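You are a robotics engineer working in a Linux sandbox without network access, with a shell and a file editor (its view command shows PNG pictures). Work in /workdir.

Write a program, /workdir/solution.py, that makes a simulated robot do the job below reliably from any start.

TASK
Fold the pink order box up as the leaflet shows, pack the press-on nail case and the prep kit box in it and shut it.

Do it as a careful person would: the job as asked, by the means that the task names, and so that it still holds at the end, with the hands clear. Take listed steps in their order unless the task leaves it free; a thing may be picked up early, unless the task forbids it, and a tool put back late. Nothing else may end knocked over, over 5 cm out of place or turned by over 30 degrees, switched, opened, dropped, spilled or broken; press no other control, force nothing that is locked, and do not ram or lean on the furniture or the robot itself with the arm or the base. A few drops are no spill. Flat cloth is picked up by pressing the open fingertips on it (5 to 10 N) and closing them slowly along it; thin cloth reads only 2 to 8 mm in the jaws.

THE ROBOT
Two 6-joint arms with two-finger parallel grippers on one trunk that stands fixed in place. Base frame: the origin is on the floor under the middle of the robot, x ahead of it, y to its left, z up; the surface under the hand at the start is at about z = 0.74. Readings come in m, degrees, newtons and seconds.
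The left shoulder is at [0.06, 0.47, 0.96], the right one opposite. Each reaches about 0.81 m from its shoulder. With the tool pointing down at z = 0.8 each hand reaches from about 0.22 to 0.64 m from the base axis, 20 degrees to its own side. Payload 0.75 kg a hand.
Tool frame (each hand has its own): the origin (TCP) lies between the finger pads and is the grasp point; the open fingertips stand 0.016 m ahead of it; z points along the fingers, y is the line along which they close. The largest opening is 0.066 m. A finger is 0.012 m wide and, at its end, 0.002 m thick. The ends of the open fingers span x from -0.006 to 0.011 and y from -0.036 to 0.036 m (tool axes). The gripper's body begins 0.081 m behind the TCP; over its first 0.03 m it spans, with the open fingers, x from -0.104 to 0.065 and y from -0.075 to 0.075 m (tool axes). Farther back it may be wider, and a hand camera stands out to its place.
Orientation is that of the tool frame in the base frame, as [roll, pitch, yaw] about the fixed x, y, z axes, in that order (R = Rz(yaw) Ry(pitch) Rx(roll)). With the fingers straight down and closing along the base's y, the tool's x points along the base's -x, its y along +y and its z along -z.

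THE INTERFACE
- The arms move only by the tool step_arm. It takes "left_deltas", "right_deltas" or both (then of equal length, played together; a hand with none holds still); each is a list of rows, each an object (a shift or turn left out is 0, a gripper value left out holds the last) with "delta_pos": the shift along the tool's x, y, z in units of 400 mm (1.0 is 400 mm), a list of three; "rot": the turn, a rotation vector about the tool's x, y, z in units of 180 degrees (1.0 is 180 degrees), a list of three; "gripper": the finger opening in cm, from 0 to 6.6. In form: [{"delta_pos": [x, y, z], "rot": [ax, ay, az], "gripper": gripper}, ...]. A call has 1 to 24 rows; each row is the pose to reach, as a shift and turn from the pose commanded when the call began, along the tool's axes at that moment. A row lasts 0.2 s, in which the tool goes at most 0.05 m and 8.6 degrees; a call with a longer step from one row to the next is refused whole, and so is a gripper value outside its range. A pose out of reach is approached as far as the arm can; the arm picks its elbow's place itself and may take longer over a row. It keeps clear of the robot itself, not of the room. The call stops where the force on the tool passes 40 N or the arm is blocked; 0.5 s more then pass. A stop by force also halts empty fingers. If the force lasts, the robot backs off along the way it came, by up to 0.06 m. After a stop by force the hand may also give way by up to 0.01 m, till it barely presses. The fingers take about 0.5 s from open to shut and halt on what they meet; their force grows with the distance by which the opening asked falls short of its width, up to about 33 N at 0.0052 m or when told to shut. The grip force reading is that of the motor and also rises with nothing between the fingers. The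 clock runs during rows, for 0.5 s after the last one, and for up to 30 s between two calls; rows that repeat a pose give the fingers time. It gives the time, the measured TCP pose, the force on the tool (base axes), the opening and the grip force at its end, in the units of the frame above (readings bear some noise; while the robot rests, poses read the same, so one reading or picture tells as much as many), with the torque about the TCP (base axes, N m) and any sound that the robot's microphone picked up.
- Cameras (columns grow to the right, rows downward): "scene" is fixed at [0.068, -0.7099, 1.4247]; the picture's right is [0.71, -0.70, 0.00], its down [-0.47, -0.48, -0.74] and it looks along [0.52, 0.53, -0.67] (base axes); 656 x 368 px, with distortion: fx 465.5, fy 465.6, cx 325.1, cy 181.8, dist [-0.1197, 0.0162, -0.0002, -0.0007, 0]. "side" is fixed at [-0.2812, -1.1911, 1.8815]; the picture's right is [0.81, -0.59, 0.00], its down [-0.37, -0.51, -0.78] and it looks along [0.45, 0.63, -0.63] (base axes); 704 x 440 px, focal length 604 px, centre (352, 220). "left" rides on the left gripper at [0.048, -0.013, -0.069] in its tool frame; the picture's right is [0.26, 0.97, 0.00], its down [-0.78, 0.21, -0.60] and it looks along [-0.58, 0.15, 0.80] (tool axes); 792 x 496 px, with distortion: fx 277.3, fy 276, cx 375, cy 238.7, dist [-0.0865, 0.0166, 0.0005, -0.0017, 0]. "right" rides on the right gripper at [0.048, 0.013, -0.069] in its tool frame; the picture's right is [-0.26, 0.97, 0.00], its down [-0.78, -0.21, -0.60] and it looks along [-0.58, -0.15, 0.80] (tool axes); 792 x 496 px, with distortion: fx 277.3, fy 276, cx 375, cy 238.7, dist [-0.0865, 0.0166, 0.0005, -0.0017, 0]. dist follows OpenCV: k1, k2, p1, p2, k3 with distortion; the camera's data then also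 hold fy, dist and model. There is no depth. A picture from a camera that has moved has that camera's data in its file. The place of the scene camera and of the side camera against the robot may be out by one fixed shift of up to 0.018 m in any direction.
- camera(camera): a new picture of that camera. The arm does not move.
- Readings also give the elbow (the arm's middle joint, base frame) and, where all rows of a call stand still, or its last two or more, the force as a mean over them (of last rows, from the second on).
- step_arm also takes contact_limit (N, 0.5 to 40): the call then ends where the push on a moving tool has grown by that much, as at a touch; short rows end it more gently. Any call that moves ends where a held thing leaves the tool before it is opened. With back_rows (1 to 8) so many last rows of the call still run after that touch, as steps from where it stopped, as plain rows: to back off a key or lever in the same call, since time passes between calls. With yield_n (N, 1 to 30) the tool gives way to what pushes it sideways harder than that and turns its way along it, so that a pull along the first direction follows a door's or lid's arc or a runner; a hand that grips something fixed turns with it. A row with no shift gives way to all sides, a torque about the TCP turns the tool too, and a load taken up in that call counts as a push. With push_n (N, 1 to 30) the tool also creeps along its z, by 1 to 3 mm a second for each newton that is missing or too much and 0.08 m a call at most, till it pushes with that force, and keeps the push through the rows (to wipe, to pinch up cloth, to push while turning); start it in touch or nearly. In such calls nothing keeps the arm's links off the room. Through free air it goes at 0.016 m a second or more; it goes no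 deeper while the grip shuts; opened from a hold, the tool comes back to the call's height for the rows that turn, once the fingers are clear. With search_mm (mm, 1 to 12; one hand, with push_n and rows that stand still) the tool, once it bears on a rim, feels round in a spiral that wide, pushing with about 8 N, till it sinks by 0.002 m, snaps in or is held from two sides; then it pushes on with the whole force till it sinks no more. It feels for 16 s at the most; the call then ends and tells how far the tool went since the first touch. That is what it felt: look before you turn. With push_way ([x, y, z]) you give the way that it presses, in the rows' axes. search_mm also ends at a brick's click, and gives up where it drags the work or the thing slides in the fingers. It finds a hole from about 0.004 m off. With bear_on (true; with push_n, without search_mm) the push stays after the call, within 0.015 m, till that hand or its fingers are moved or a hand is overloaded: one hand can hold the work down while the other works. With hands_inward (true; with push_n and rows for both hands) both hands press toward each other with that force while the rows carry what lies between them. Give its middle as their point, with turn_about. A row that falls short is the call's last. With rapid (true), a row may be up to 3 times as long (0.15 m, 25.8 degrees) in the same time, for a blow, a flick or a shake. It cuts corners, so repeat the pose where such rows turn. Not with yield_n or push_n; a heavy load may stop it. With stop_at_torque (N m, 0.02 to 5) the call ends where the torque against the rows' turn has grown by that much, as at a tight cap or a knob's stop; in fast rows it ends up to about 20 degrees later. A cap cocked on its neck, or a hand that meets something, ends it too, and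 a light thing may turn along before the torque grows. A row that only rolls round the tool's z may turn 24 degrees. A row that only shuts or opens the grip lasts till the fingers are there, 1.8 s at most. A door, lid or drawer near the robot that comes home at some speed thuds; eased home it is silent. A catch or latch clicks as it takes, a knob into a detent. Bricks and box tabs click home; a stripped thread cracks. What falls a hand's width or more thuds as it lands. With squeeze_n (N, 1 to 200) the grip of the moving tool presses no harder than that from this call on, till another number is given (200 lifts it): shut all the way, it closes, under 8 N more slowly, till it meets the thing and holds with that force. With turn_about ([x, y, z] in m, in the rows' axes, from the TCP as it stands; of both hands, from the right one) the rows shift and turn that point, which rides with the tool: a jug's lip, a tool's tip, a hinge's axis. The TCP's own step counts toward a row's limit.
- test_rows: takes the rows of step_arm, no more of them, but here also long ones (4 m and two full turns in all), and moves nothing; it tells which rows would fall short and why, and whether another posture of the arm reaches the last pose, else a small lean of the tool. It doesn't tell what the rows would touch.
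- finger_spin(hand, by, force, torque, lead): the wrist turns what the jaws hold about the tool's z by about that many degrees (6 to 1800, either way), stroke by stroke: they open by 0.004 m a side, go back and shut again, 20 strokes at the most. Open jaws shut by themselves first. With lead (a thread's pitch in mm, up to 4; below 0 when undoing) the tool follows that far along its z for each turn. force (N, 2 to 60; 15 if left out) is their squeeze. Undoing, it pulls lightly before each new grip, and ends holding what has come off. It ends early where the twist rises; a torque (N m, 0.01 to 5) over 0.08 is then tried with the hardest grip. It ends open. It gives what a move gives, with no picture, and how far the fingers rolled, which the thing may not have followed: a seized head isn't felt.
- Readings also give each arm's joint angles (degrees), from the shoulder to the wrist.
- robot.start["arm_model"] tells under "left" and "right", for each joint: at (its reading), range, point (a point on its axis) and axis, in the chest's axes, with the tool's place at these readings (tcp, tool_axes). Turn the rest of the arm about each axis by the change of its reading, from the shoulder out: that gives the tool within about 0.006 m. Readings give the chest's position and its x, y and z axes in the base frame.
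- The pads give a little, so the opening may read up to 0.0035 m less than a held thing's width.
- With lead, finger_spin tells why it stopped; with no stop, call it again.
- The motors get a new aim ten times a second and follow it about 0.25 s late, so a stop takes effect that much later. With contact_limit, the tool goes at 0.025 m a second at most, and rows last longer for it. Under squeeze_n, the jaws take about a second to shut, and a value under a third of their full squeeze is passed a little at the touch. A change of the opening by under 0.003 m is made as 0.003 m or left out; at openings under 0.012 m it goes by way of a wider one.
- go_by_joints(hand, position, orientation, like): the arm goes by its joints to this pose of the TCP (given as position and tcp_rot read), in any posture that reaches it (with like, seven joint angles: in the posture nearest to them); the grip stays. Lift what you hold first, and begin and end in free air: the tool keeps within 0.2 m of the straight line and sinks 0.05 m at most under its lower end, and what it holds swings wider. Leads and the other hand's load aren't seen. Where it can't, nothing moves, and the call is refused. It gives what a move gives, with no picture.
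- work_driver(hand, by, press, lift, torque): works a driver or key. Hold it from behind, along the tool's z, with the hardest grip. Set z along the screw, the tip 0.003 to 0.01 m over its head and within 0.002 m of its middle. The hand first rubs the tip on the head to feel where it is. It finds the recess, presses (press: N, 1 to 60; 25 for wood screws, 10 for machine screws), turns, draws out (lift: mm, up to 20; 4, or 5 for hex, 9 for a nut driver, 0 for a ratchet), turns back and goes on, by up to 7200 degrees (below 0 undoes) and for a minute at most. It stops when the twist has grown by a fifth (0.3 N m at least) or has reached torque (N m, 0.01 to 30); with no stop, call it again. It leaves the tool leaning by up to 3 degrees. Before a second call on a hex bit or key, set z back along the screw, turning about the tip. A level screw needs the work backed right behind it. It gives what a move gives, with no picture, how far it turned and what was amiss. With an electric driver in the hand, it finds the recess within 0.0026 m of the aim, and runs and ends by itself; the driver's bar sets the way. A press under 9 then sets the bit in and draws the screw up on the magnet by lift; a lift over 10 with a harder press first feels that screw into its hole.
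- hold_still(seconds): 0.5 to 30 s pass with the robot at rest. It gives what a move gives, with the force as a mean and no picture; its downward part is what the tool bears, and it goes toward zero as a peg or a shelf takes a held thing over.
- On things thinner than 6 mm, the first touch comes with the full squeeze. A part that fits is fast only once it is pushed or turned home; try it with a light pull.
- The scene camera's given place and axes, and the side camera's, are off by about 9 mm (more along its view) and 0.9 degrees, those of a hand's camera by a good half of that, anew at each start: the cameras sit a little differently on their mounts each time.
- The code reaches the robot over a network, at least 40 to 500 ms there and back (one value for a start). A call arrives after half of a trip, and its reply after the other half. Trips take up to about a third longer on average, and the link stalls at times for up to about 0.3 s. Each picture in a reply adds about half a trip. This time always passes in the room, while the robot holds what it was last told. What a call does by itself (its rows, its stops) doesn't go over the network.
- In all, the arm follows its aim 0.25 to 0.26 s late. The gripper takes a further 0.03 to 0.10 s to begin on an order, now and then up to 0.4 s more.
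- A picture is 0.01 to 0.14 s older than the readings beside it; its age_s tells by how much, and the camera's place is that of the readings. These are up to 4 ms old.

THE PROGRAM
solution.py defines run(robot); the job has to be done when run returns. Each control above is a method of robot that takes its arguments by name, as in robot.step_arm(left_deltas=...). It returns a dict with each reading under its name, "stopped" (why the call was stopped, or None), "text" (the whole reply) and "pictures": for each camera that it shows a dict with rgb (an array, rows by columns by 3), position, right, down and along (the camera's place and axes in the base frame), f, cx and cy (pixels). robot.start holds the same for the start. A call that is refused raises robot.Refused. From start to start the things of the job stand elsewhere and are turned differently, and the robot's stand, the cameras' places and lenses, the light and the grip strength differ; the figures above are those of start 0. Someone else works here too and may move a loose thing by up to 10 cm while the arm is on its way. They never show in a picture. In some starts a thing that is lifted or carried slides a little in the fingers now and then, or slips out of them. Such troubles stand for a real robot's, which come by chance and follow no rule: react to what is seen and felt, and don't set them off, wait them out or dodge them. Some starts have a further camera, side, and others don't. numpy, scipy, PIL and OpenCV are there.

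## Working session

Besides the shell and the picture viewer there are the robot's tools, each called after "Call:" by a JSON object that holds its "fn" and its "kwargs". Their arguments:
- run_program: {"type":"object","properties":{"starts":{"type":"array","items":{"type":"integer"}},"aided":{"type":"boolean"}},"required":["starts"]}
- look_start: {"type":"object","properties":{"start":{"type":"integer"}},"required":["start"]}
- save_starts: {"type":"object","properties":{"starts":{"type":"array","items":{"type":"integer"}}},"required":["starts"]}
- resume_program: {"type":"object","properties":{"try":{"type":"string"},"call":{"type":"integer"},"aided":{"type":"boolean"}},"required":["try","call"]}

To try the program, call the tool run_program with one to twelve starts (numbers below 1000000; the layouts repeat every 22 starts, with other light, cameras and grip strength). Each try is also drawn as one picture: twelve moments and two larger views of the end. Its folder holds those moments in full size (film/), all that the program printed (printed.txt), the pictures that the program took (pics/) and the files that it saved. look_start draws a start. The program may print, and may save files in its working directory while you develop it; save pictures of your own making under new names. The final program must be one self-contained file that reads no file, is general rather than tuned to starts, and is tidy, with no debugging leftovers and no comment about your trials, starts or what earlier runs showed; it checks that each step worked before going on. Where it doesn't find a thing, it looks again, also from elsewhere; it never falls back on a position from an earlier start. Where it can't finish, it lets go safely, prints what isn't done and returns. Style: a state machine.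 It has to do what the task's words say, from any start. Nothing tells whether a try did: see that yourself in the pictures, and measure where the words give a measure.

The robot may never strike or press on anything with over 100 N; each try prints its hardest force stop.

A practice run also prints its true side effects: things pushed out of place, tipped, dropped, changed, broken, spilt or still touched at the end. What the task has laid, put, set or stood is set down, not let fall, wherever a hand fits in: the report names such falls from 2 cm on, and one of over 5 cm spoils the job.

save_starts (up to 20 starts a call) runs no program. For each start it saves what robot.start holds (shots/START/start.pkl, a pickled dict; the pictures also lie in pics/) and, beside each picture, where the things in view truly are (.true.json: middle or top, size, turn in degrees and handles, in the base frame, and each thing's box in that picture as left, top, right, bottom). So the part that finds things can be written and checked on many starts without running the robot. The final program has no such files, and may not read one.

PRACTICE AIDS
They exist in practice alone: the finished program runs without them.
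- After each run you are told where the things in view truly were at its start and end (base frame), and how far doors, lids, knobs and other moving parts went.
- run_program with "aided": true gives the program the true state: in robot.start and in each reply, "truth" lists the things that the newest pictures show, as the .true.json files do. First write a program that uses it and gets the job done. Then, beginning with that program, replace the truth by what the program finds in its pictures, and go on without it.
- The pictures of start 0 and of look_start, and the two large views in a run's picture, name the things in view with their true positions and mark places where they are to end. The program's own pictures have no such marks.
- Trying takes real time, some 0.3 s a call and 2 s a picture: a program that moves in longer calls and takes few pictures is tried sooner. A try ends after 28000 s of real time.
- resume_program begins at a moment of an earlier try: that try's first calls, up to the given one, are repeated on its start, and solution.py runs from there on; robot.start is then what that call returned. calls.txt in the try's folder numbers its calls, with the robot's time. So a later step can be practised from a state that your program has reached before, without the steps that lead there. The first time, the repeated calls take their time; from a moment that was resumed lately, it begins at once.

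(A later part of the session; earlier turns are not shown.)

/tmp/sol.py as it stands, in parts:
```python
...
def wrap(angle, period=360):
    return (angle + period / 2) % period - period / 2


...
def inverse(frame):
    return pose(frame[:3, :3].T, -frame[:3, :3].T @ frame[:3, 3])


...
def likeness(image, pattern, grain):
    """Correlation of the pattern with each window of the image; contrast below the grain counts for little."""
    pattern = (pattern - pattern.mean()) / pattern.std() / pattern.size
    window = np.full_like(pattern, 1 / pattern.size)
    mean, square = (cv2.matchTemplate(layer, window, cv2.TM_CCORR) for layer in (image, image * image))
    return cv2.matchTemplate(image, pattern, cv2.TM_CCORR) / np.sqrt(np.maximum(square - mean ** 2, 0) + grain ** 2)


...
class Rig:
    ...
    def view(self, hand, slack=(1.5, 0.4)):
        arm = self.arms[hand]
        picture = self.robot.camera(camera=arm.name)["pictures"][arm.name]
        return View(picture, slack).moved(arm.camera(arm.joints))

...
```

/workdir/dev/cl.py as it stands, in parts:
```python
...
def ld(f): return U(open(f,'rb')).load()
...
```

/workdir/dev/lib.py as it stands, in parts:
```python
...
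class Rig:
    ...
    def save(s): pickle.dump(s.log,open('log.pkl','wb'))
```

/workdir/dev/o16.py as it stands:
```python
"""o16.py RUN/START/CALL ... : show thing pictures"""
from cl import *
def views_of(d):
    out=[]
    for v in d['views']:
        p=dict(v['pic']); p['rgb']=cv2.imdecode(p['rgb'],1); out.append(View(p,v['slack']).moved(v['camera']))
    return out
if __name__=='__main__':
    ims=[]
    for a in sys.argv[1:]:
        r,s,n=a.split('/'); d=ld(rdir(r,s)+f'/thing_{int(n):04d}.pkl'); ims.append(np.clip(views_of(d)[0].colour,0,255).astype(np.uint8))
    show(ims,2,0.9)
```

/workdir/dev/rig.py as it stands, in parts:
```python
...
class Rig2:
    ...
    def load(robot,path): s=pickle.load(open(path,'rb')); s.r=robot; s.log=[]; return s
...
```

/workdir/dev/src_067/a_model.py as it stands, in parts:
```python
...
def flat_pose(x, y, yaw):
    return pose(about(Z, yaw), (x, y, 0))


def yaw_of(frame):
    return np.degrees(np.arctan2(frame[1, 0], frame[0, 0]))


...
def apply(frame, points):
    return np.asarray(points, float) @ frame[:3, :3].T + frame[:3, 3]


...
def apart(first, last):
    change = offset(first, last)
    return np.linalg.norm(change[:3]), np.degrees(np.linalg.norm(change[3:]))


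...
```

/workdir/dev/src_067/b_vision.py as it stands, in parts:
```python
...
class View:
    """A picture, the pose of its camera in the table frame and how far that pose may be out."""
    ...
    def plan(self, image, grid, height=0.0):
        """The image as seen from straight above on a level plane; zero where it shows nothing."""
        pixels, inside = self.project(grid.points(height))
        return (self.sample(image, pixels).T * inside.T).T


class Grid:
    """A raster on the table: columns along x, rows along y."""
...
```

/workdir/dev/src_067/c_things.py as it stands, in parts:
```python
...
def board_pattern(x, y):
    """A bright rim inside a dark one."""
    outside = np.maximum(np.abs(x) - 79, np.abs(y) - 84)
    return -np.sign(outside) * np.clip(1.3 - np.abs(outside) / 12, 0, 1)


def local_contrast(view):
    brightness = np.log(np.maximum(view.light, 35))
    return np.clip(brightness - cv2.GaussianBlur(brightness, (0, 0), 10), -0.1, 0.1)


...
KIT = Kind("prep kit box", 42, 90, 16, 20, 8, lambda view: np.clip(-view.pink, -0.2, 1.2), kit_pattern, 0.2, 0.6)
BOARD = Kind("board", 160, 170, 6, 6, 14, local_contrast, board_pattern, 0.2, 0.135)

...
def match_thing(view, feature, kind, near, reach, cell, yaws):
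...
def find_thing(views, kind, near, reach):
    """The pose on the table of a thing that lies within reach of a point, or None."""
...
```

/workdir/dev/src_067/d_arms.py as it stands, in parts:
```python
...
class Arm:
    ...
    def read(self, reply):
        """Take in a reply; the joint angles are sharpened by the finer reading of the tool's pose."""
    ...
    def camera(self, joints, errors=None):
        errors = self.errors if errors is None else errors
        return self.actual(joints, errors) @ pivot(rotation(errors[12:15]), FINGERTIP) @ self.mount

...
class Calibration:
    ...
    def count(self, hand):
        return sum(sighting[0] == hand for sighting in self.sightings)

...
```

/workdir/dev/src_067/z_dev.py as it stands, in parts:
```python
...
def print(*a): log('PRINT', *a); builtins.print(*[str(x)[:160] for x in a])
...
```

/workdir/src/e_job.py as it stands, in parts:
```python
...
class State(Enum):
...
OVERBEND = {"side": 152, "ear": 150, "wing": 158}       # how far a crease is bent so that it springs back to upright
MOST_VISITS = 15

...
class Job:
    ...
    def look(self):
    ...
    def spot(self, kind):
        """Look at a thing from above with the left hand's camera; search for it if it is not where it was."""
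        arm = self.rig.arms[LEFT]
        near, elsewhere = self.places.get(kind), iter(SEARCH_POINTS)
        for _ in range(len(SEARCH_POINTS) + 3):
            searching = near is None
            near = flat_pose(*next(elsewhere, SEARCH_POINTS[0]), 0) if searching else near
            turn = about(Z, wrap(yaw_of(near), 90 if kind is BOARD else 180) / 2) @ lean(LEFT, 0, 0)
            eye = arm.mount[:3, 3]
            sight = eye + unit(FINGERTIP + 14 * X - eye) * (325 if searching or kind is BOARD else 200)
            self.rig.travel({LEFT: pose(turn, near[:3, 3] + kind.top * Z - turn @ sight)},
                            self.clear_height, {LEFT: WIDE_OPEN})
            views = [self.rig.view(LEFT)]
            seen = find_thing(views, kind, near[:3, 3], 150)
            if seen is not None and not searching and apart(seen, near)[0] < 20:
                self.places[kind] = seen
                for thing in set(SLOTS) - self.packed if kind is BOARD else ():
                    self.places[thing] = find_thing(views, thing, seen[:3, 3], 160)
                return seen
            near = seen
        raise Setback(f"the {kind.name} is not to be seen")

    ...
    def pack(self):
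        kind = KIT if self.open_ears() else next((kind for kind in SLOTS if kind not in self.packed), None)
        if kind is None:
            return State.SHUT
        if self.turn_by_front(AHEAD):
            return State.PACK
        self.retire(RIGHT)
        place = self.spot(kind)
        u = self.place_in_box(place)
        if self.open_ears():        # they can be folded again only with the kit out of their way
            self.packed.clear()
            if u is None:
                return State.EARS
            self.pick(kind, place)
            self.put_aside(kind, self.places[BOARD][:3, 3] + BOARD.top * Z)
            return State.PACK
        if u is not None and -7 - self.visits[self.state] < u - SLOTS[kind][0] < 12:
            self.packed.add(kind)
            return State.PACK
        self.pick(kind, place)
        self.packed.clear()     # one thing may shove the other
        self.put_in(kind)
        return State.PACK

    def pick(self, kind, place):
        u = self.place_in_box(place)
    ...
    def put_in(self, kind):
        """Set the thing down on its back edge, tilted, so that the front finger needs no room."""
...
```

View /workdir/runs/068_start311/film.png

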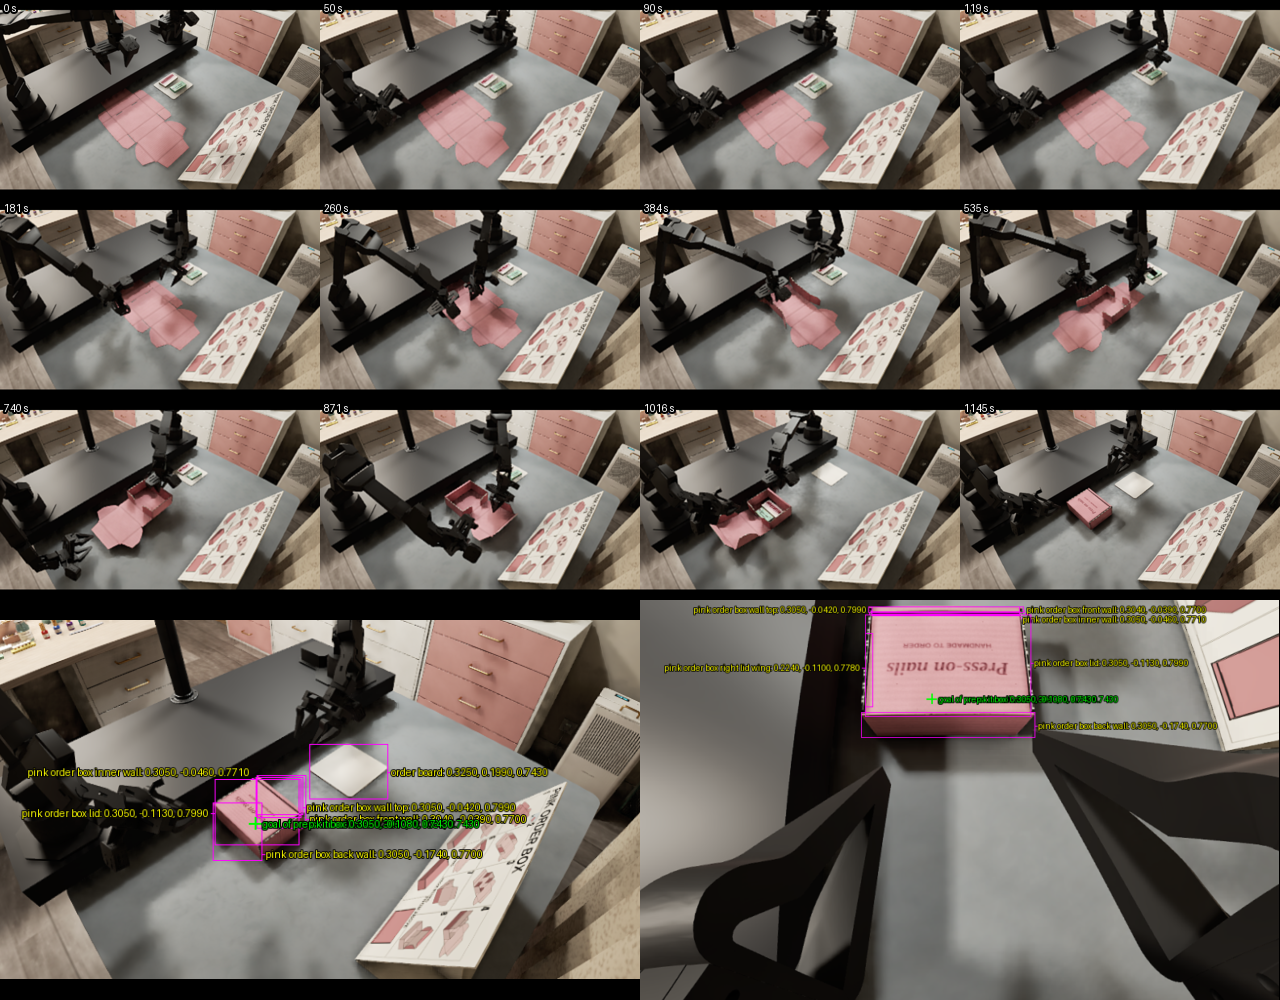

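```bash
cd /workdir; cp solution.py dev/solution_068.py; cp -r src dev/src_068; ls runs/068_start311 runs/068_start311/film; ls runs/068_start311/pics | head -40; ls dev | head -120
```

```text
runs/068_start311:
calls.txt
film
film.png
pics
printed.txt
solution.py

runs/068_start311/film:
00_0s.png
01_50s.png
02_90s.png
03_119s.png
04_181s.png
05_260s.png
06_384s.png
07_535s.png
08_740s.png
09_871s.png
10_1016s.png
11_1145s.png
000_left.json
000_left.png
000_right.json
000_right.png
000_scene.json
000_scene.png
000_side.json
000_side.png
004_left.json
004_left.png
005_right.json
005_right.png
009_left.json
009_left.png
010_right.json
010_right.png
014_left.json
014_left.png
016_left.json
016_left.png
019_left.json
019_left.png
021_left.json
021_left.png
023_left.json
023_left.png
026_left.json
026_left.png
028_left.json
028_left.png
030_left.json
030_left.png
033_left.json
033_left.png
034_scene.json
034_scene.png
035_left.json
035_left.png
036_right.json
036_right.png
__pycache__
an1.py
an10.py
an11.py
an12.py
an13.py
an2.py
an3.py
an4.py
an5.py
an6.py
an7.py
an8.py
an9.py
blank.py
build.py
cal.py
cam.py
cl.py
dry.py
dry2.py
ev.py
ev2.py
ev3.py
ev4.py
ev5.py
ev6.py
fing.py
g2.py
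geo.py
geo_fit.py
h_ear.py
h_lift.py
h_sab.py
h_top.py
lib.py
mk.py
mont.py
o1.py
o10.py
o11.py
o12.py
o13.py
o14.py
o15.py
o16.py
o2.py
o3.py
o4.py
o5.py
o6.py
o7.py
o8.py
o9.py
p1.py
rig.py
s1.py
s2.py
solution_068.py
src_064
src_065
src_067
src_068
steps.py
t1.py
t2.py
t3.py
t4.py
t5.py
t6.py
t7.py
t8.py
true_poses.npy
vis.py
vs.py
```

```bash
cd /workdir; ls pics runs/001* runs/001*/pics | head -60; cat runs/068_start311/printed.txt | head; cat dev/mont.py
```

```text
pics:
Setback while trying to slide the board aside: the board is not to be seen
Setback while trying to fold the sides up: the card's edge slipped off the fingertip
The box is folded, packed and shut.
import sys,glob
from PIL import Image,ImageDraw
def mont(files,cols,scale,out='/workdir/v.png',crop=None,rot=0):
    ims=[Image.open(f).convert('RGB') for f in files]
    if crop: ims=[i.crop(crop) for i in ims]
    if rot: ims=[i.rotate(rot) for i in ims]
    w=int(max(i.size[0] for i in ims)*scale);h=int(max(i.size[1] for i in ims)*scale)
    W=Image.new('RGB',(w*cols,h*((len(ims)+cols-1)//cols)))
    for k,(i,f) in enumerate(zip(ims,files)):
        i=i.resize((int(i.size[0]*scale),int(i.size[1]*scale)),Image.LANCZOS); ImageDraw.Draw(i).text((3,3),f.split('/')[-1],fill=(255,255,0))
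        W.paste(i,((k%cols)*w,(k//cols)*h))
    W.save(out)
if __name__=='__main__': mont(sys.argv[3:],int(sys.argv[1]),float(sys.argv[2]))ls: cannot access 'runs/001*': No such file or directory
ls: cannot access 'runs/001*/pics': No such file or directory
```

```bash
cd /workdir; ls runs | head; cat > dev/leaf.py <<'E'
import sys,glob,json; sys.path.insert(0,'/workdir/dev'); import build; S=build.load()
import numpy as np, cv2
from PIL import Image
f=sys.argv[1]
im=np.array(Image.open(f).convert('RGB'))
pts=np.float32(eval(sys.argv[2]))
W,H=1300,760
M=cv2.getPerspectiveTransform(pts,np.float32([[0,0],[W,0],[W,H],[0,H]]))
Image.fromarray(cv2.warpPerspective(im,M,(W,H),flags=cv2.INTER_CUBIC)).save('/workdir/v.png')
E
python3 dev/mont.py 4 0.45 runs/068_start311/pics/000_right.png runs/068_start311/pics/000_left.png runs/068_start311/pics/02[1368]_left.png runs/068_start311/pics/030_left.png runs/068_start311/pics/000_side.png
```

```text
003_start0
004_start8
005_start16
006_start16
007_start16
008_start16
009_start16
010_start16
011_start16
012_start16
```

View /workdir/v.png

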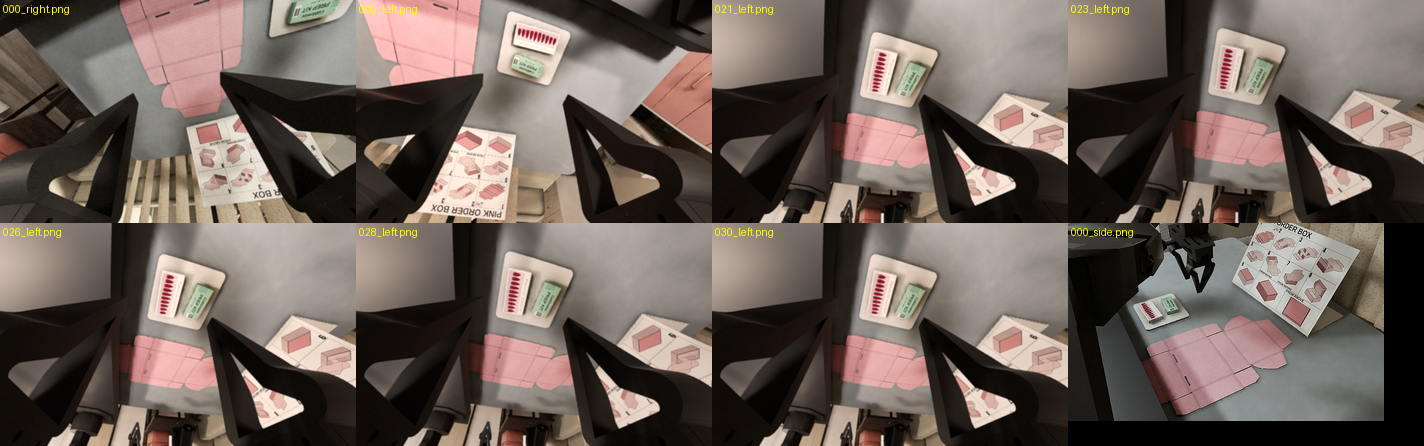

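```bash
cd /workdir; ls runs/003_start0/pics | grep png | head -30; python3 dev/mont.py 4 0.4 $(ls runs/003_start0/pics/*.png | head -12)
```

```text
ls: cannot access 'runs/003_start0/pics': No such file or directory
ls: cannot access 'runs/003_start0/pics/*.png': No such file or directory
Traceback (most recent call last):
  File "/workdir/dev/mont.py", line 13, in <module>
    if __name__=='__main__': mont(sys.argv[3:],int(sys.argv[1]),float(sys.argv[2]))
                             ~~~~^^^^^^^^^^^^^^^^^^^^^^^^^^^^^^^^^^^^^^^^^^^^^^^^^^
  File "/workdir/dev/mont.py", line 7, in mont
    w=int(max(i.size[0] for i in ims)*scale);h=int(max(i.size[1] for i in ims)*scale)
          ~~~^^^^^^^^^^^^^^^^^^^^^^^^
ValueError: max() iterable argument is empty
```

View /workdir/v.png

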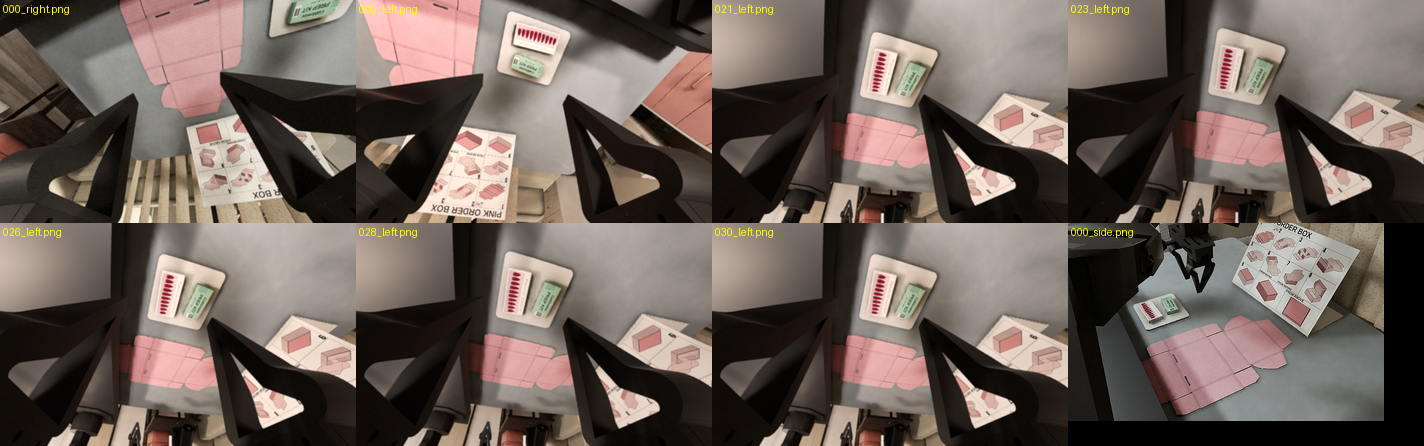

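```bash
cd /workdir; python3 - <<'E'
from PIL import Image
import glob
ims=[Image.open('runs/068_start311/pics/000_side.png').convert('RGB').crop((340,0,680,270)).resize((1020,810),Image.LANCZOS), Image.open('runs/068_start311/pics/000_left.png').convert('RGB').crop((120,270,380,496)).rotate(180).resize((780,678),Image.LANCZOS)]
W=Image.new('RGB',(1800,810)); W.paste(ims[0],(0,0)); W.paste(ims[1],(1020,0)); W.save('v.png')
E
```

```text
(no output)
```

View /workdir/v.png

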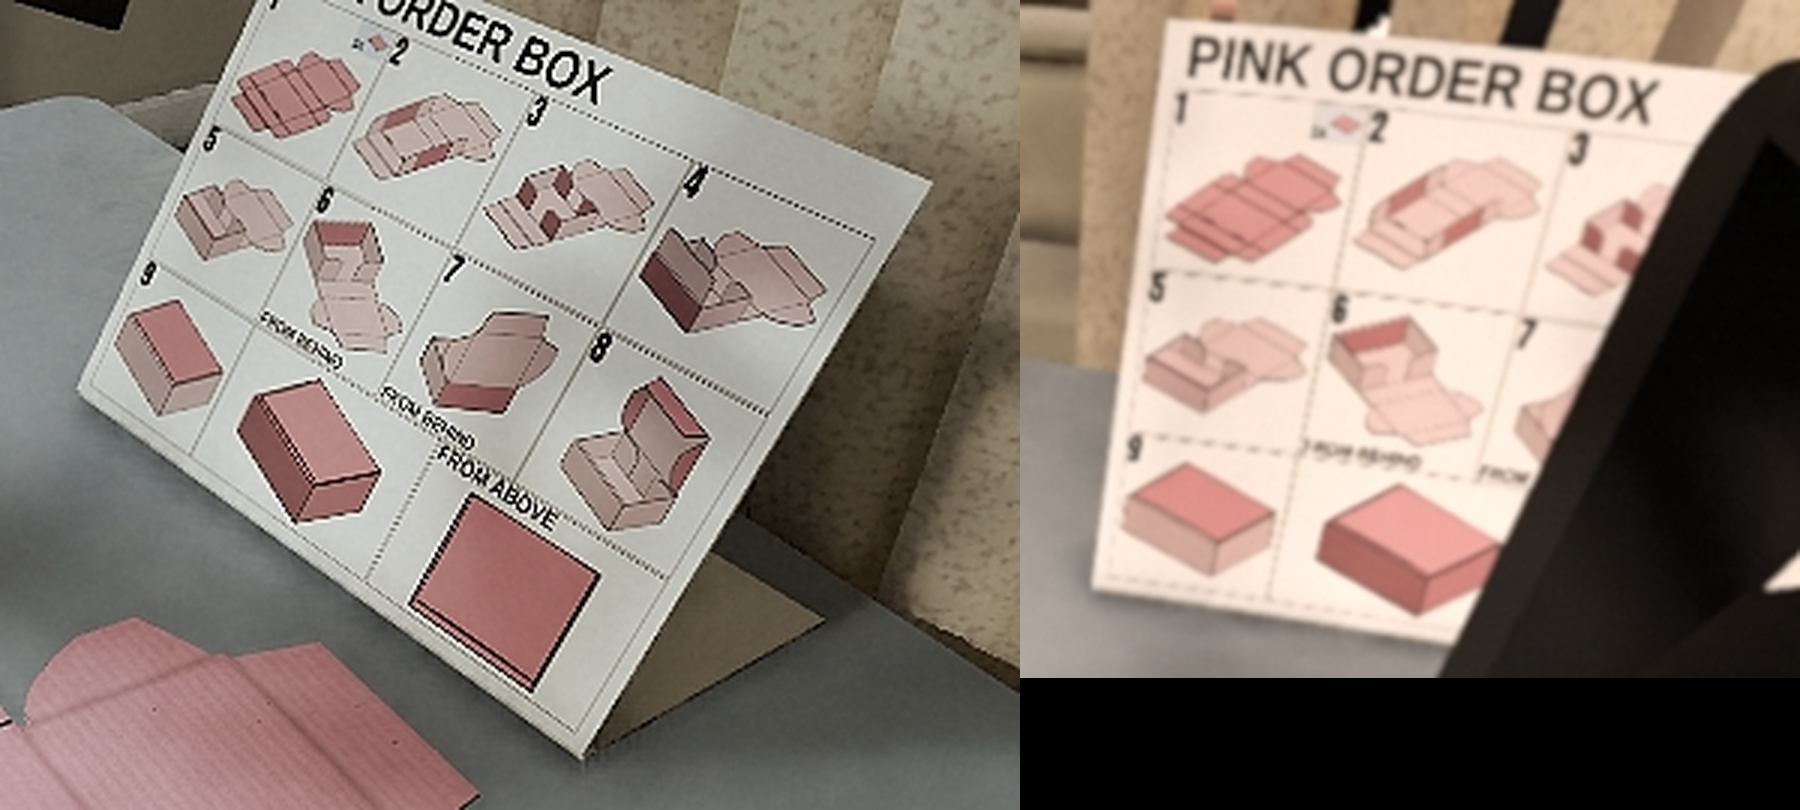

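```bash
cd /workdir; sed -n 1,60p runs/068_start311/calls.txt | cut -c1-100 | awk '{printf "%s | ", $0} END{print ""}'; cat > dev/bd.py <<'E'
import sys,glob,json; sys.path.insert(0,'/workdir/dev'); import build; S=build.load()
import numpy as np, cv2
from PIL import Image
def pic(f):
    j=json.load(open(f[:-4]+'.json')); j['rgb']=np.array(Image.open(f).convert('RGB')); return j
if __name__=='__main__':
  for f in sorted(glob.glob(f'/workdir/runs/{sys.argv[1]}/pics/0[0-6]*_left.png')):
    v=S.View(pic(f)); near=np.array([325,190,0.]); ft=S.BOARD.feature(v)
    s0,r=S.match_thing(v,ft,S.BOARD,near,150,2.5,np.arange(-90,90,4))
    s,p=S.match_thing(v,ft,S.BOARD,r[:3,3],12,1.0,S.yaw_of(r)+np.add.outer([0,180],np.arange(-4,4.1,1)).ravel())
    print(f[-12:],v.camera[:3,3].round(),round(s0,3),r[:2,3].round(),round(S.yaw_of(r)),'|',round(s,3),p[:2,3].round(),round(S.yaw_of(p)))
E
python3 dev/bd.py 068_start311
```

```text
1 6.9 s step_arm | 2 8.5 s step_arm | 3 8.6 s camera | 4 10.6 s camera | 5 18.1 s step_arm | 6 19.4 s step_arm | 7 19.5 s camera | 8 21.6 s camera | 9 28.6 s step_arm | 10 30.8 s step_arm | 11 30.8 s camera | 12 33.1 s step_arm | 13 33.2 s camera | 14 35.5 s step_arm | 15 35.6 s camera | 16 37.9 s step_arm | 17 38.0 s camera | 18 40.2 s step_arm | 19 40.4 s camera | 20 42.6 s step_arm | 21 42.7 s camera | 22 45.0 s step_arm | 23 45.1 s camera | 24 47.3 s step_arm | 25 47.4 s camera | 26 49.7 s step_arm | 27 49.8 s camera | 28 50.1 s camera | 29 50.2 s camera | 30 50.4 s camera | 31 56.9 s step_arm | 32 62.3 s step_arm | 33 63.3 s step_arm | 34 63.4 s camera | 35 65.3 s camera | 36 72.9 s step_arm | 37 74.3 s step_arm | 38 74.4 s camera | 39 76.5 s camera | 40 82.8 s step_arm | 41 85.0 s step_arm | 42 85.0 s camera | 43 87.3 s step_arm | 44 87.4 s camera |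 45 89.7 s step_arm | 46 89.8 s camera | 47 92.1 s step_arm | 48 92.2 s camera | 49 94.5 s step_arm | 50 94.6 s camera | 51 96.8 s step_arm | 52 96.9 s camera | 53 99.2 s step_arm | 54 99.2 s camera | 55 101.5 s step_arm | 56 101.6 s camera | 57 103.9 s step_arm | 58 104.0 s camera | 59 104.5 s camera | 60 108.8 s step_arm | 
000_left.png [266. 154. 371.] 0.197 [338. 197.] -2 | 0.205 [338. 197.] 178
004_left.png [318. 128. 261.] 0.174 [330. 195.] -2 | 0.191 [329. 196.] 178
009_left.png [255. 124. 223.] 0.102 [286. 199.] -6 | 0.109 [285. 199.] 174
014_left.png [291. 312. 312.] 0.181 [310. 201.] -2 | 0.191 [310. 200.] -3
016_left.png [264. 301. 310.] 0.176 [310. 198.] -2 | 0.186 [332. 197.] 177
019_left.png [286. 302. 309.] 0.182 [310. 198.] -2 | 0.192 [311. 199.] -3
021_left.png [264. 301. 308.] 0.173 [310. 198.] -2 | 0.185 [332. 196.] 177
023_left.png [286. 300. 310.] 0.185 [310. 198.] -2 | 0.192 [311. 198.] -3
026_left.png [265. 300. 308.] 0.175 [310. 198.] -2 | 0.185 [332. 197.] 177
028_left.png [286. 300. 309.] 0.184 [310. 198.] -2 | 0.192 [310. 199.] -3
030_left.png [265. 301. 309.] 0.178 [310. 198.] -2 | 0.187 [332. 197.] 177
033_left.png [286. 299. 309.] 0.185 [310. 198.] -2 | 0.191 [311. 199.] 177
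035_left.png [286. 299. 309.] 0.186 [310. 198.] -2 | 0.191 [310. 198.] -3
042_left.png [310. 129. 258.] 0.178 [330. 195.] -2 | 0.191 [329. 196.] 178
047_left.png [257. 124. 222.] 0.106 [286. 199.] -6 | 0.109 [286. 199.] 174
052_left.png [288. 310. 309.] 0.181 [310. 198.] -2 | 0.192 [310. 199.] -3
054_left.png [266. 303. 308.] 0.18 [310. 198.] -2 | 0.187 [332. 197.] 177
057_left.png [285. 302. 309.] 0.186 [310. 198.] -2 | 0.191 [310. 198.] -3
059_left.png [264. 300. 310.] 0.176 [310. 198.] -2 | 0.185 [332. 197.] 177
061_left.png [286. 302. 310.] 0.186 [310. 198.] -2 | 0.193 [310. 199.] -3
064_left.png [264. 301. 310.] 0.174 [310. 198.] -2 | 0.186 [332. 197.] 177
066_left.png [285. 301. 308.] 0.184 [310. 198.] -2 | 0.192 [310. 199.] -3
068_left.png [266. 300. 308.] 0.177 [310. 198.] -2 | 0.186 [332. 197.] 177
```

```bash
cd /workdir/dev; cat > bd2.py <<'E'
from bd import *
out=[]
for n in ('016','019'):
    p=pic(f'/workdir/runs/068_start311/pics/{n}_left.png'); v=S.View(p); g=S.Grid(np.array([325,190.]),150,0.7)
    a=v.plan(v.colour,g,6).astype(np.uint8).copy(); b=np.dstack([((v.plan(S.BOARD.feature(v),g,6)+0.1)*1270).astype(np.uint8)]*3).copy()
    for x,c in ((310,(255,0,0)),(332,(0,0,255))):
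        q=S.apply(S.flat_pose(x,198,-3),[(-80,-85,0),(80,-85,0),(80,85,0),(-80,85,0)])
        for im in (a,b): cv2.polylines(im,[((q[:,:2]-g.corner)/g.cell).astype(np.int32)],True,c,1)
    out+= [a,b]
Image.fromarray(np.hstack(out)).save('/workdir/v.png')
E
python3 bd2.py
```

```text
(no output)
```

View /workdir/v.png

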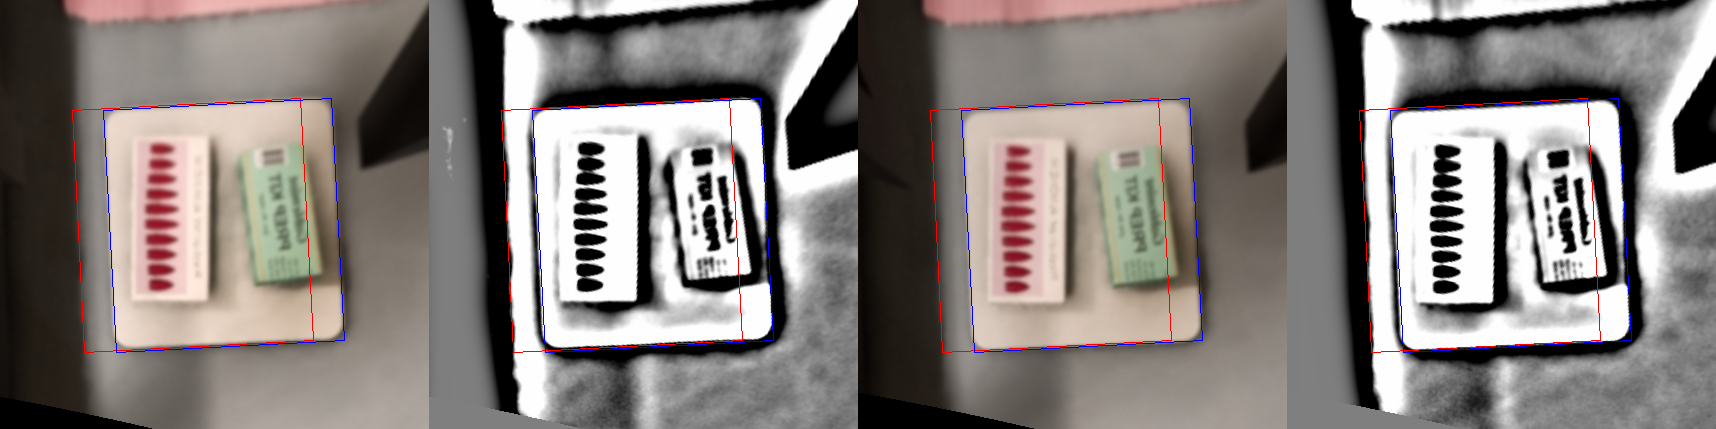

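```bash
cd /workdir/dev; cat ev6.py; head -20 cl.py; ls ../runs/*/thing_*.pkl | wc -l; ls -d ../runs/06* | wc -l; df -h /workdir | tail -1
```

```text
from o16 import *
import sol
from multiprocessing import Pool
fs=pickle.load(open('/tmp/boards.pkl','rb'))
def lc(sig,clip):
    def f(view):
        b=np.log(np.maximum(view.light,35)); return np.clip((b-cv2.GaussianBlur(b,(0,0),sig))/clip,-1,1)
    return f
def pat(a,b,w):
    def f(x,y):
        o=np.maximum(np.abs(x)-a,np.abs(y)-b); return -np.sign(o)*np.clip(1.3-np.abs(o)/w,0,1)
    return f
V={'old':BOARD,'g2':BOARD._replace(feature=lc(6,.06),grain=2),'g2c.1':BOARD._replace(feature=lc(6,.1),grain=2),
   'g2 80':BOARD._replace(feature=lc(6,.06),grain=2,pattern=pat(79,84,8)),'s10':BOARD._replace(feature=lc(10,.1),grain=2,pattern=pat(79,84,12),margin=14)}
def one(f):
    d=ld(f); v=views_of(d)[0]; near=np.array(d['near']); T=d['true']; res={}
    for name,kind in V.items():
        feature=kind.feature(v); cell=2.5
        half=np.array([kind.width,kind.length])/2+kind.margin
        x,y=np.meshgrid(*[np.arange(-int(s/cell)-1/3,int(s/cell)+0.5,1/3)*cell for s in half])
        P=cv2.resize(kind.pattern(x,y).astype(np.float32),None,fx=1/3,fy=1/3,interpolation=cv2.INTER_AREA)
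        g=Grid(near,np.linalg.norm(half)+150,cell); plan=v.plan(feature,g,kind.top); good=bad=-1
        for yaw in np.arange(-90,90,4):
            t=cv2.warpAffine(plan,cv2.getRotationMatrix2D((g.middle,g.middle),float(yaw),1),g.shape); m=likeness(t,P,kind.grain)
            c=apply(inverse(flat_pose(*near[:2],yaw)),T[:3,3]); r,cc=np.indices(m.shape); dd=np.hypot((cc-m.shape[1]//2)*cell-c[0],(r-m.shape[0]//2)*cell-c[1])
            good=max(good,m[dd<25].max() if (dd<25).any() else -1); bad=max(bad,m[dd>45].max())
        p=find_thing([v],kind._replace(threshold=-1),near,150)
        res[name]=(good,bad,np.linalg.norm((p-T)[:2,3]),wrap(yaw_of(p)-yaw_of(T),180))
    return f,np.linalg.norm(near[:2]-T[:2,3]),res
R=Pool(2).map(one,fs)
for n in V:
    A=np.array([r[2][n] for r in R if r[1]<70]); B=np.array([r[2][n] for r in R])
    print(n,'true min %.2f med %.2f'%(A[:,0].min(),np.median(A[:,0])),'false max %.2f med %.2f'%(B[:,1].max(),np.median(B[:,1])),'pos err max %.0f'%A[:,2].max(),'90-conf',(abs(A[:,3])>45).sum(),'of',len(A), 'far',[(round(r[2][n][0],2),int(r[2][n][2])) for r in R if r[1]>=70])
"""cl.py RUN START FROM TO [hinges]: per-call table"""
from vis import *
class U(pickle.Unpickler):
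    def persistent_load(s,p):
        import sol
        return {'robot':lambda n:None,'kind':lambda n:{k.name:k for k in(CASE,KIT,BOARD)}[n],'state':lambda n:State[n],'cls':lambda n:getattr(sol,n)}[p[0]](p[1])
def ld(f): return U(open(f,'rb')).load()
def rdir(r,s): return f'/workdir/runs/{int(r):03d}_start{s}'
def sh(n): return short(n) if n!='lid' else 'lid'
if __name__=='__main__':
    d=rdir(*sys.argv[1:3]); C=ld(d+'/calls.pkl'); a,b=map(int,sys.argv[3:5]); prev=None
    for c in C:
        P,A=c['box']
        if a<=c['n']<=b:
            ck=[f for f in sorted(glob.glob(d+'/ck_*.pkl')) if int(f.split('ck_')[1][:4])<=c['n']][-1]; G=ld(ck)[1]; G=np.eye(4) if G is None else G
            o=f"{c['n']} {'/'.join(w for w in c['where'][1:3] if not w.startswith('travel'))[-22:]:22} B{P[0,3]:.0f},{P[1,3]:.0f},{yaw_of(P):.0f}"
            for h in NAME:
                if prev is None or apart(c['hand'][h],prev['hand'][h])[0]>0.5 or apart(c['goal'][h],prev['goal'][h])[0]>0.5:
                    t=apply(inverse(G@P)@c['hand'][h],FINGERTIP); e=c['est'][:3,:3].T@(apply(c['hand'][h],FINGERTIP)-apply(c['goal'][h],FINGERTIP))
                    o+=f" {NAME[h][0].upper()}({t[0]:.0f},{t[1]:.0f},{t[2]:.1f}) e({e[0]:.0f},{e[1]:.0f},{e[2]:.0f}) w{c['rep'][NAME[h]+'_gripper_width']*1000:.0f}"
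789
66
/dev/vda        252G  5.2G   76G   7% /
```

```bash
cd /workdir/dev; cat > ev7.py <<'E'
from o16 import *
import sol, bd, os
from multiprocessing import Pool
cv2.setNumThreads(1)
if not os.path.exists('/tmp/boards2.pkl'):
    fs=[]
    for f in sorted(glob.glob('/workdir/runs/*/thing_*.pkl')):
        d=ld(f)
        if d['kind']=='board' and d['fresh'] and d['true'] is not None and np.linalg.norm(np.array(d['near'])[:2]-d['true'][:2,3])<70: fs.append(f)
    pickle.dump(fs,open('/tmp/boards2.pkl','wb'))
fs=pickle.load(open('/tmp/boards2.pkl','rb'))+[f'/workdir/runs/068_start311/pics/{n}_left.png' for n in ('014','016','019')]
def lc(sig,clip):
    def f(view):
        b=np.log(np.maximum(view.light,35)); return np.clip((b-cv2.GaussianBlur(b,(0,0),sig))/clip,-1,1)*.1
    return f
def pat(a,b,w):
    def f(x,y):
        o=np.maximum(np.abs(x)-a,np.abs(y)-b); return -np.sign(o)*np.clip(1.3-np.abs(o)/w,0,1)
    return f
def K(sig,clip,w,a=79,m=14): return BOARD._replace(feature=lc(sig,clip),pattern=pat(a,a+5,w),margin=m)
V={s:eval(s) for s in sys.argv[1:]}
def one(f):
    if f.endswith('png'): v=View(bd.pic(f)); near=np.array([325,190,0.]); T=flat_pose(332,197,-3)
    else: d=ld(f); v=views_of(d)[0]; near=np.array(d['near']); T=d['true']
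    res={}
    for name,kind in V.items():
        feature=kind.feature(v); cell=2.5
        half=np.array([kind.width,kind.length])/2+kind.margin
        x,y=np.meshgrid(*[np.arange(-int(s/cell)-1/3,int(s/cell)+0.5,1/3)*cell for s in half])
        P=cv2.resize(kind.pattern(x,y).astype(np.float32),None,fx=1/3,fy=1/3,interpolation=cv2.INTER_AREA)
        g=Grid(near,np.linalg.norm(half)+150,cell); plan=v.plan(feature,g,kind.top); good=bad=far=-1
        for yaw in np.arange(-90,90,4):
            t=cv2.warpAffine(plan,cv2.getRotationMatrix2D((g.middle,g.middle),float(yaw),1),g.shape); m=likeness(t,P,kind.grain)
            c=apply(inverse(flat_pose(*near[:2],yaw)),T[:3,3]); r,cc=np.indices(m.shape); dd=np.hypot((cc-m.shape[1]//2)*cell-c[0],(r-m.shape[0]//2)*cell-c[1])
            good=max(good,m[dd<13].max()); bad=max(bad,m[dd>17].max()); far=max(far,m[dd>100].max())
        _,r=match_thing(v,feature,kind,near,150,2.5,np.arange(-90,90,4))
        s,p=match_thing(v,feature,kind,r[:3,3],12,1.0,yaw_of(r)+np.arange(-4,4.1,1))
        res[name]=(good,bad,np.linalg.norm((p-T)[:2,3]),wrap(yaw_of(p)-yaw_of(T),180),far,s)
    return f,res
R=Pool(2).map(one,fs[::-1][:3]+fs[::-1][3::int(os.environ.get('STEP',2))])
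for n in V:
    A=np.array([r[1][n] for r in R]); q=A[:,0]/A[:,1]
    print(n,len(A),'ratio 311',q[:3].round(2).tolist(),'lowest',np.sort(q[3:])[:5].round(2).tolist(),'med %.2f'%np.median(q),'fine min %.3f med %.3f'%(A[:,5].min(),np.median(A[:,5])),'far max %.3f'%A[:,4].max(),'err',np.sort(A[:,2])[-3:].round().tolist(),'90-conf',(abs(A[:,3])>45).sum())
E
time python3 ev7.py BOARD 'K(4,.04,6)' 'K(3,.03,5)' 'K(5,.03,6)' 'K(3,.02,4)' 'K(2,.015,4)'
```

```text
BOARD 88 ratio 311 [0.98, 0.97, 0.96] lowest [0.39, 0.52, 0.53, 0.55, 0.68] med 1.81 fine min 0.175 med 0.235 far max 0.121 err [28.0, 28.0, 30.0] 90-conf 0
K(4,.04,6) 88 ratio 311 [1.29, 1.36, 1.34] lowest [0.41, 0.52, 0.52, 0.59, 0.72] med 1.73 fine min 0.124 med 0.174 far max 0.085 err [29.0, 30.0, 31.0] 90-conf 0
K(3,.03,5) 88 ratio 311 [1.32, 1.41, 1.39] lowest [0.5, 0.58, 0.58, 0.62, 0.78] med 1.64 fine min 0.103 med 0.153 far max 0.075 err [29.0, 30.0, 31.0] 90-conf 0
K(5,.03,6) 88 ratio 311 [1.3, 1.35, 1.33] lowest [0.4, 0.51, 0.52, 0.57, 0.73] med 1.71 fine min 0.128 med 0.177 far max 0.089 err [29.0, 29.0, 31.0] 90-conf 0
K(3,.02,4) 88 ratio 311 [1.36, 1.46, 1.44] lowest [0.53, 0.61, 0.62, 0.64, 0.78] med 1.57 fine min 0.084 med 0.133 far max 0.068 err [26.0, 30.0, 31.0] 90-conf 0
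K(2,.015,4) 88 ratio 311 [1.35, 1.44, 1.47] lowest [0.61, 0.63, 0.66, 0.72, 0.79] med 1.48 fine min 0.076 med 0.124 far max 0.065 err [26.0, 30.0, 31.0] 90-conf 6
real	0m51.903s
user	1m38.809s
sys	0m2.867s
```

```bash
cd /workdir/dev; python3 - <<'E'
s=open('ev7.py').read()
s=s.replace("    res={}\n","    res={}; T0=T; T=find_thing([v],K(5,.03,6)._replace(threshold=-1),T[:3,3],35)\n")
s=s.replace("    return f,res\n","    return f,res,np.linalg.norm((T-T0)[:2,3])\n")
s+="print([(r[0][14:],round(r[2])) for r in R if r[2]>12])\n"
open('ev7.py','w').write(s)
E
time STEP=1 python3 ev7.py BOARD 'K(4,.04,6)' 'K(5,.03,6)' 'K(6,.03,7)' 'K(6,.05,7)' 'K(5,.02,6)' 'K(5,.05,6)' 'K(5,.03,8)' 'K(7,.03,6)' 'K(5,.03,6,80)' 'K(5,.03,6,79,9)'
```

```text
BOARD 172 ratio 311 [0.98, 0.97, 0.96] lowest [0.93, 1.0, 1.05, 1.05, 1.06] med 1.81 fine min 0.175 med 0.234 far max 0.134 err [20.0, 20.0, 21.0] 90-conf 0
K(4,.04,6) 172 ratio 311 [1.29, 1.36, 1.34] lowest [1.11, 1.12, 1.23, 1.25, 1.25] med 1.71 fine min 0.124 med 0.175 far max 0.096 err [1.0, 1.0, 2.0] 90-conf 0
K(5,.03,6) 172 ratio 311 [1.3, 1.35, 1.33] lowest [1.13, 1.14, 1.25, 1.26, 1.27] med 1.71 fine min 0.128 med 0.178 far max 0.092 err [1.0, 1.0, 1.0] 90-conf 0
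K(6,.03,7) 172 ratio 311 [1.25, 1.31, 1.28] lowest [1.11, 1.15, 1.23, 1.24, 1.25] med 1.76 fine min 0.142 med 0.194 far max 0.103 err [1.0, 1.0, 1.0] 90-conf 0
K(6,.05,7) 172 ratio 311 [1.25, 1.3, 1.27] lowest [1.1, 1.15, 1.24, 1.24, 1.25] med 1.82 fine min 0.142 med 0.193 far max 0.100 err [1.0, 1.0, 1.0] 90-conf 0
K(5,.02,6) 172 ratio 311 [1.3, 1.36, 1.33] lowest [1.13, 1.14, 1.25, 1.25, 1.27] med 1.69 fine min 0.128 med 0.178 far max 0.094 err [1.0, 1.0, 1.0] 90-conf 0
K(5,.05,6) 172 ratio 311 [1.3, 1.36, 1.33] lowest [1.12, 1.13, 1.26, 1.26, 1.26] med 1.75 fine min 0.127 med 0.178 far max 0.092 err [1.0, 1.0, 1.0] 90-conf 0
K(5,.03,8) 172 ratio 311 [1.21, 1.26, 1.26] lowest [1.08, 1.17, 1.19, 1.21, 1.22] med 1.76 fine min 0.151 med 0.201 far max 0.116 err [1.0, 1.0, 1.0] 90-conf 0
K(7,.03,6) 172 ratio 311 [1.27, 1.32, 1.28] lowest [1.1, 1.11, 1.22, 1.26, 1.27] med 1.73 fine min 0.126 med 0.178 far max 0.091 err [1.0, 1.0, 1.0] 90-conf 0
K(5,.03,6,80) 172 ratio 311 [1.28, 1.39, 1.25] lowest [1.12, 1.2, 1.23, 1.24, 1.24] med 1.81 fine min 0.148 med 0.184 far max 0.101 err [2.0, 2.0, 2.0] 90-conf 0
K(5,.03,6,79,9) 172 ratio 311 [1.29, 1.34, 1.32] lowest [1.12, 1.14, 1.25, 1.25, 1.25] med 1.70 fine min 0.135 med 0.188 far max 0.098 err [1.0, 1.0, 1.0] 90-conf 0
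[('055_start3/thing_0079.pkl', 31), ('055_start3/thing_0073.pkl', 30), ('055_start3/thing_0067.pkl', 30), ('055_start3/thing_0065.pkl', 30), ('055_start3/thing_0059.pkl', 29), ('055_start3/thing_0057.pkl', 30), ('055_start3/thing_0051.pkl', 28), ('055_start3/thing_0049.pkl', 30), ('055_start3/thing_0043.pkl', 26), ('055_start3/thing_0041.pkl', 27), ('055_start3/thing_0035.pkl', 26), ('055_start3/thing_0033.pkl', 30), ('055_start3/thing_0027.pkl', 25), ('055_start3/thing_0025.pkl', 30), ('055_start3/thing_0019.pkl', 24), ('055_start3/thing_0017.pkl', 31), ('055_start3/thing_0011.pkl', 21), ('055_start12/thing_0017.pkl', 17), ('055_start12/thing_0011.pkl', 13), ('054_start16/thing_0017.pkl', 12)]
real	3m16.289s
user	6m9.630s
sys	0m9.989s
```

```bash
cd /workdir; python3 - <<'E'
def sub(f,a,b):
    s=open(f).read(); assert s.count(a)==1,(f,a,s.count(a)); open(f,'w').write(s.replace(a,b))
c='src/c_things.py'; e='src/e_job.py'
sub(c,"np.abs(x) - 79, np.abs(y) - 84","np.abs(x) - 80, np.abs(y) - 85")
sub(c,"np.abs(outside) / 12","np.abs(outside) / 6")
sub(c,"(0, 0), 10), -0.1, 0.1)","(0, 0), 5), -0.03, 0.03)")
sub(c,"board_pattern, 0.2, 0.135)","board_pattern, 0.06, 0.12)")
sub(e,"not searching and apart(seen, near)[0] < 20:","not searching and apart(seen, near)[0] < max(20, kind.width / 4):")
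sub(e,"MOST_VISITS = 15","MOST_VISITS = 20")
sub(e,"""        self.put_in(kind)
        return State.PACK
""","""        self.put_in(kind)
        self.look()
        return State.PACK
""")
E
python3 dev/mk.py truth=0 maxset=99; cd dev; ONLY="PACK" timeout 500 python3 dry2.py 3 2>&1 | tail -5
```

```text
The box is folded, packed and shut.
{'SURVEY': 15, 'CLEAR_TABLE': 28, 'FETCH_BLANK': 52, 'SIDES': 148, 'EARS': 190, 'FRONT_WALL': 52, 'INNER_WALL': 51, 'PRESS_WALL': 35, 'BACK_WALL': 58, 'WINGS': 132, 'PACK': 111, 'SHUT': 109, 'PRESS_LID': 23, 'TIDY': 45} 1049
```

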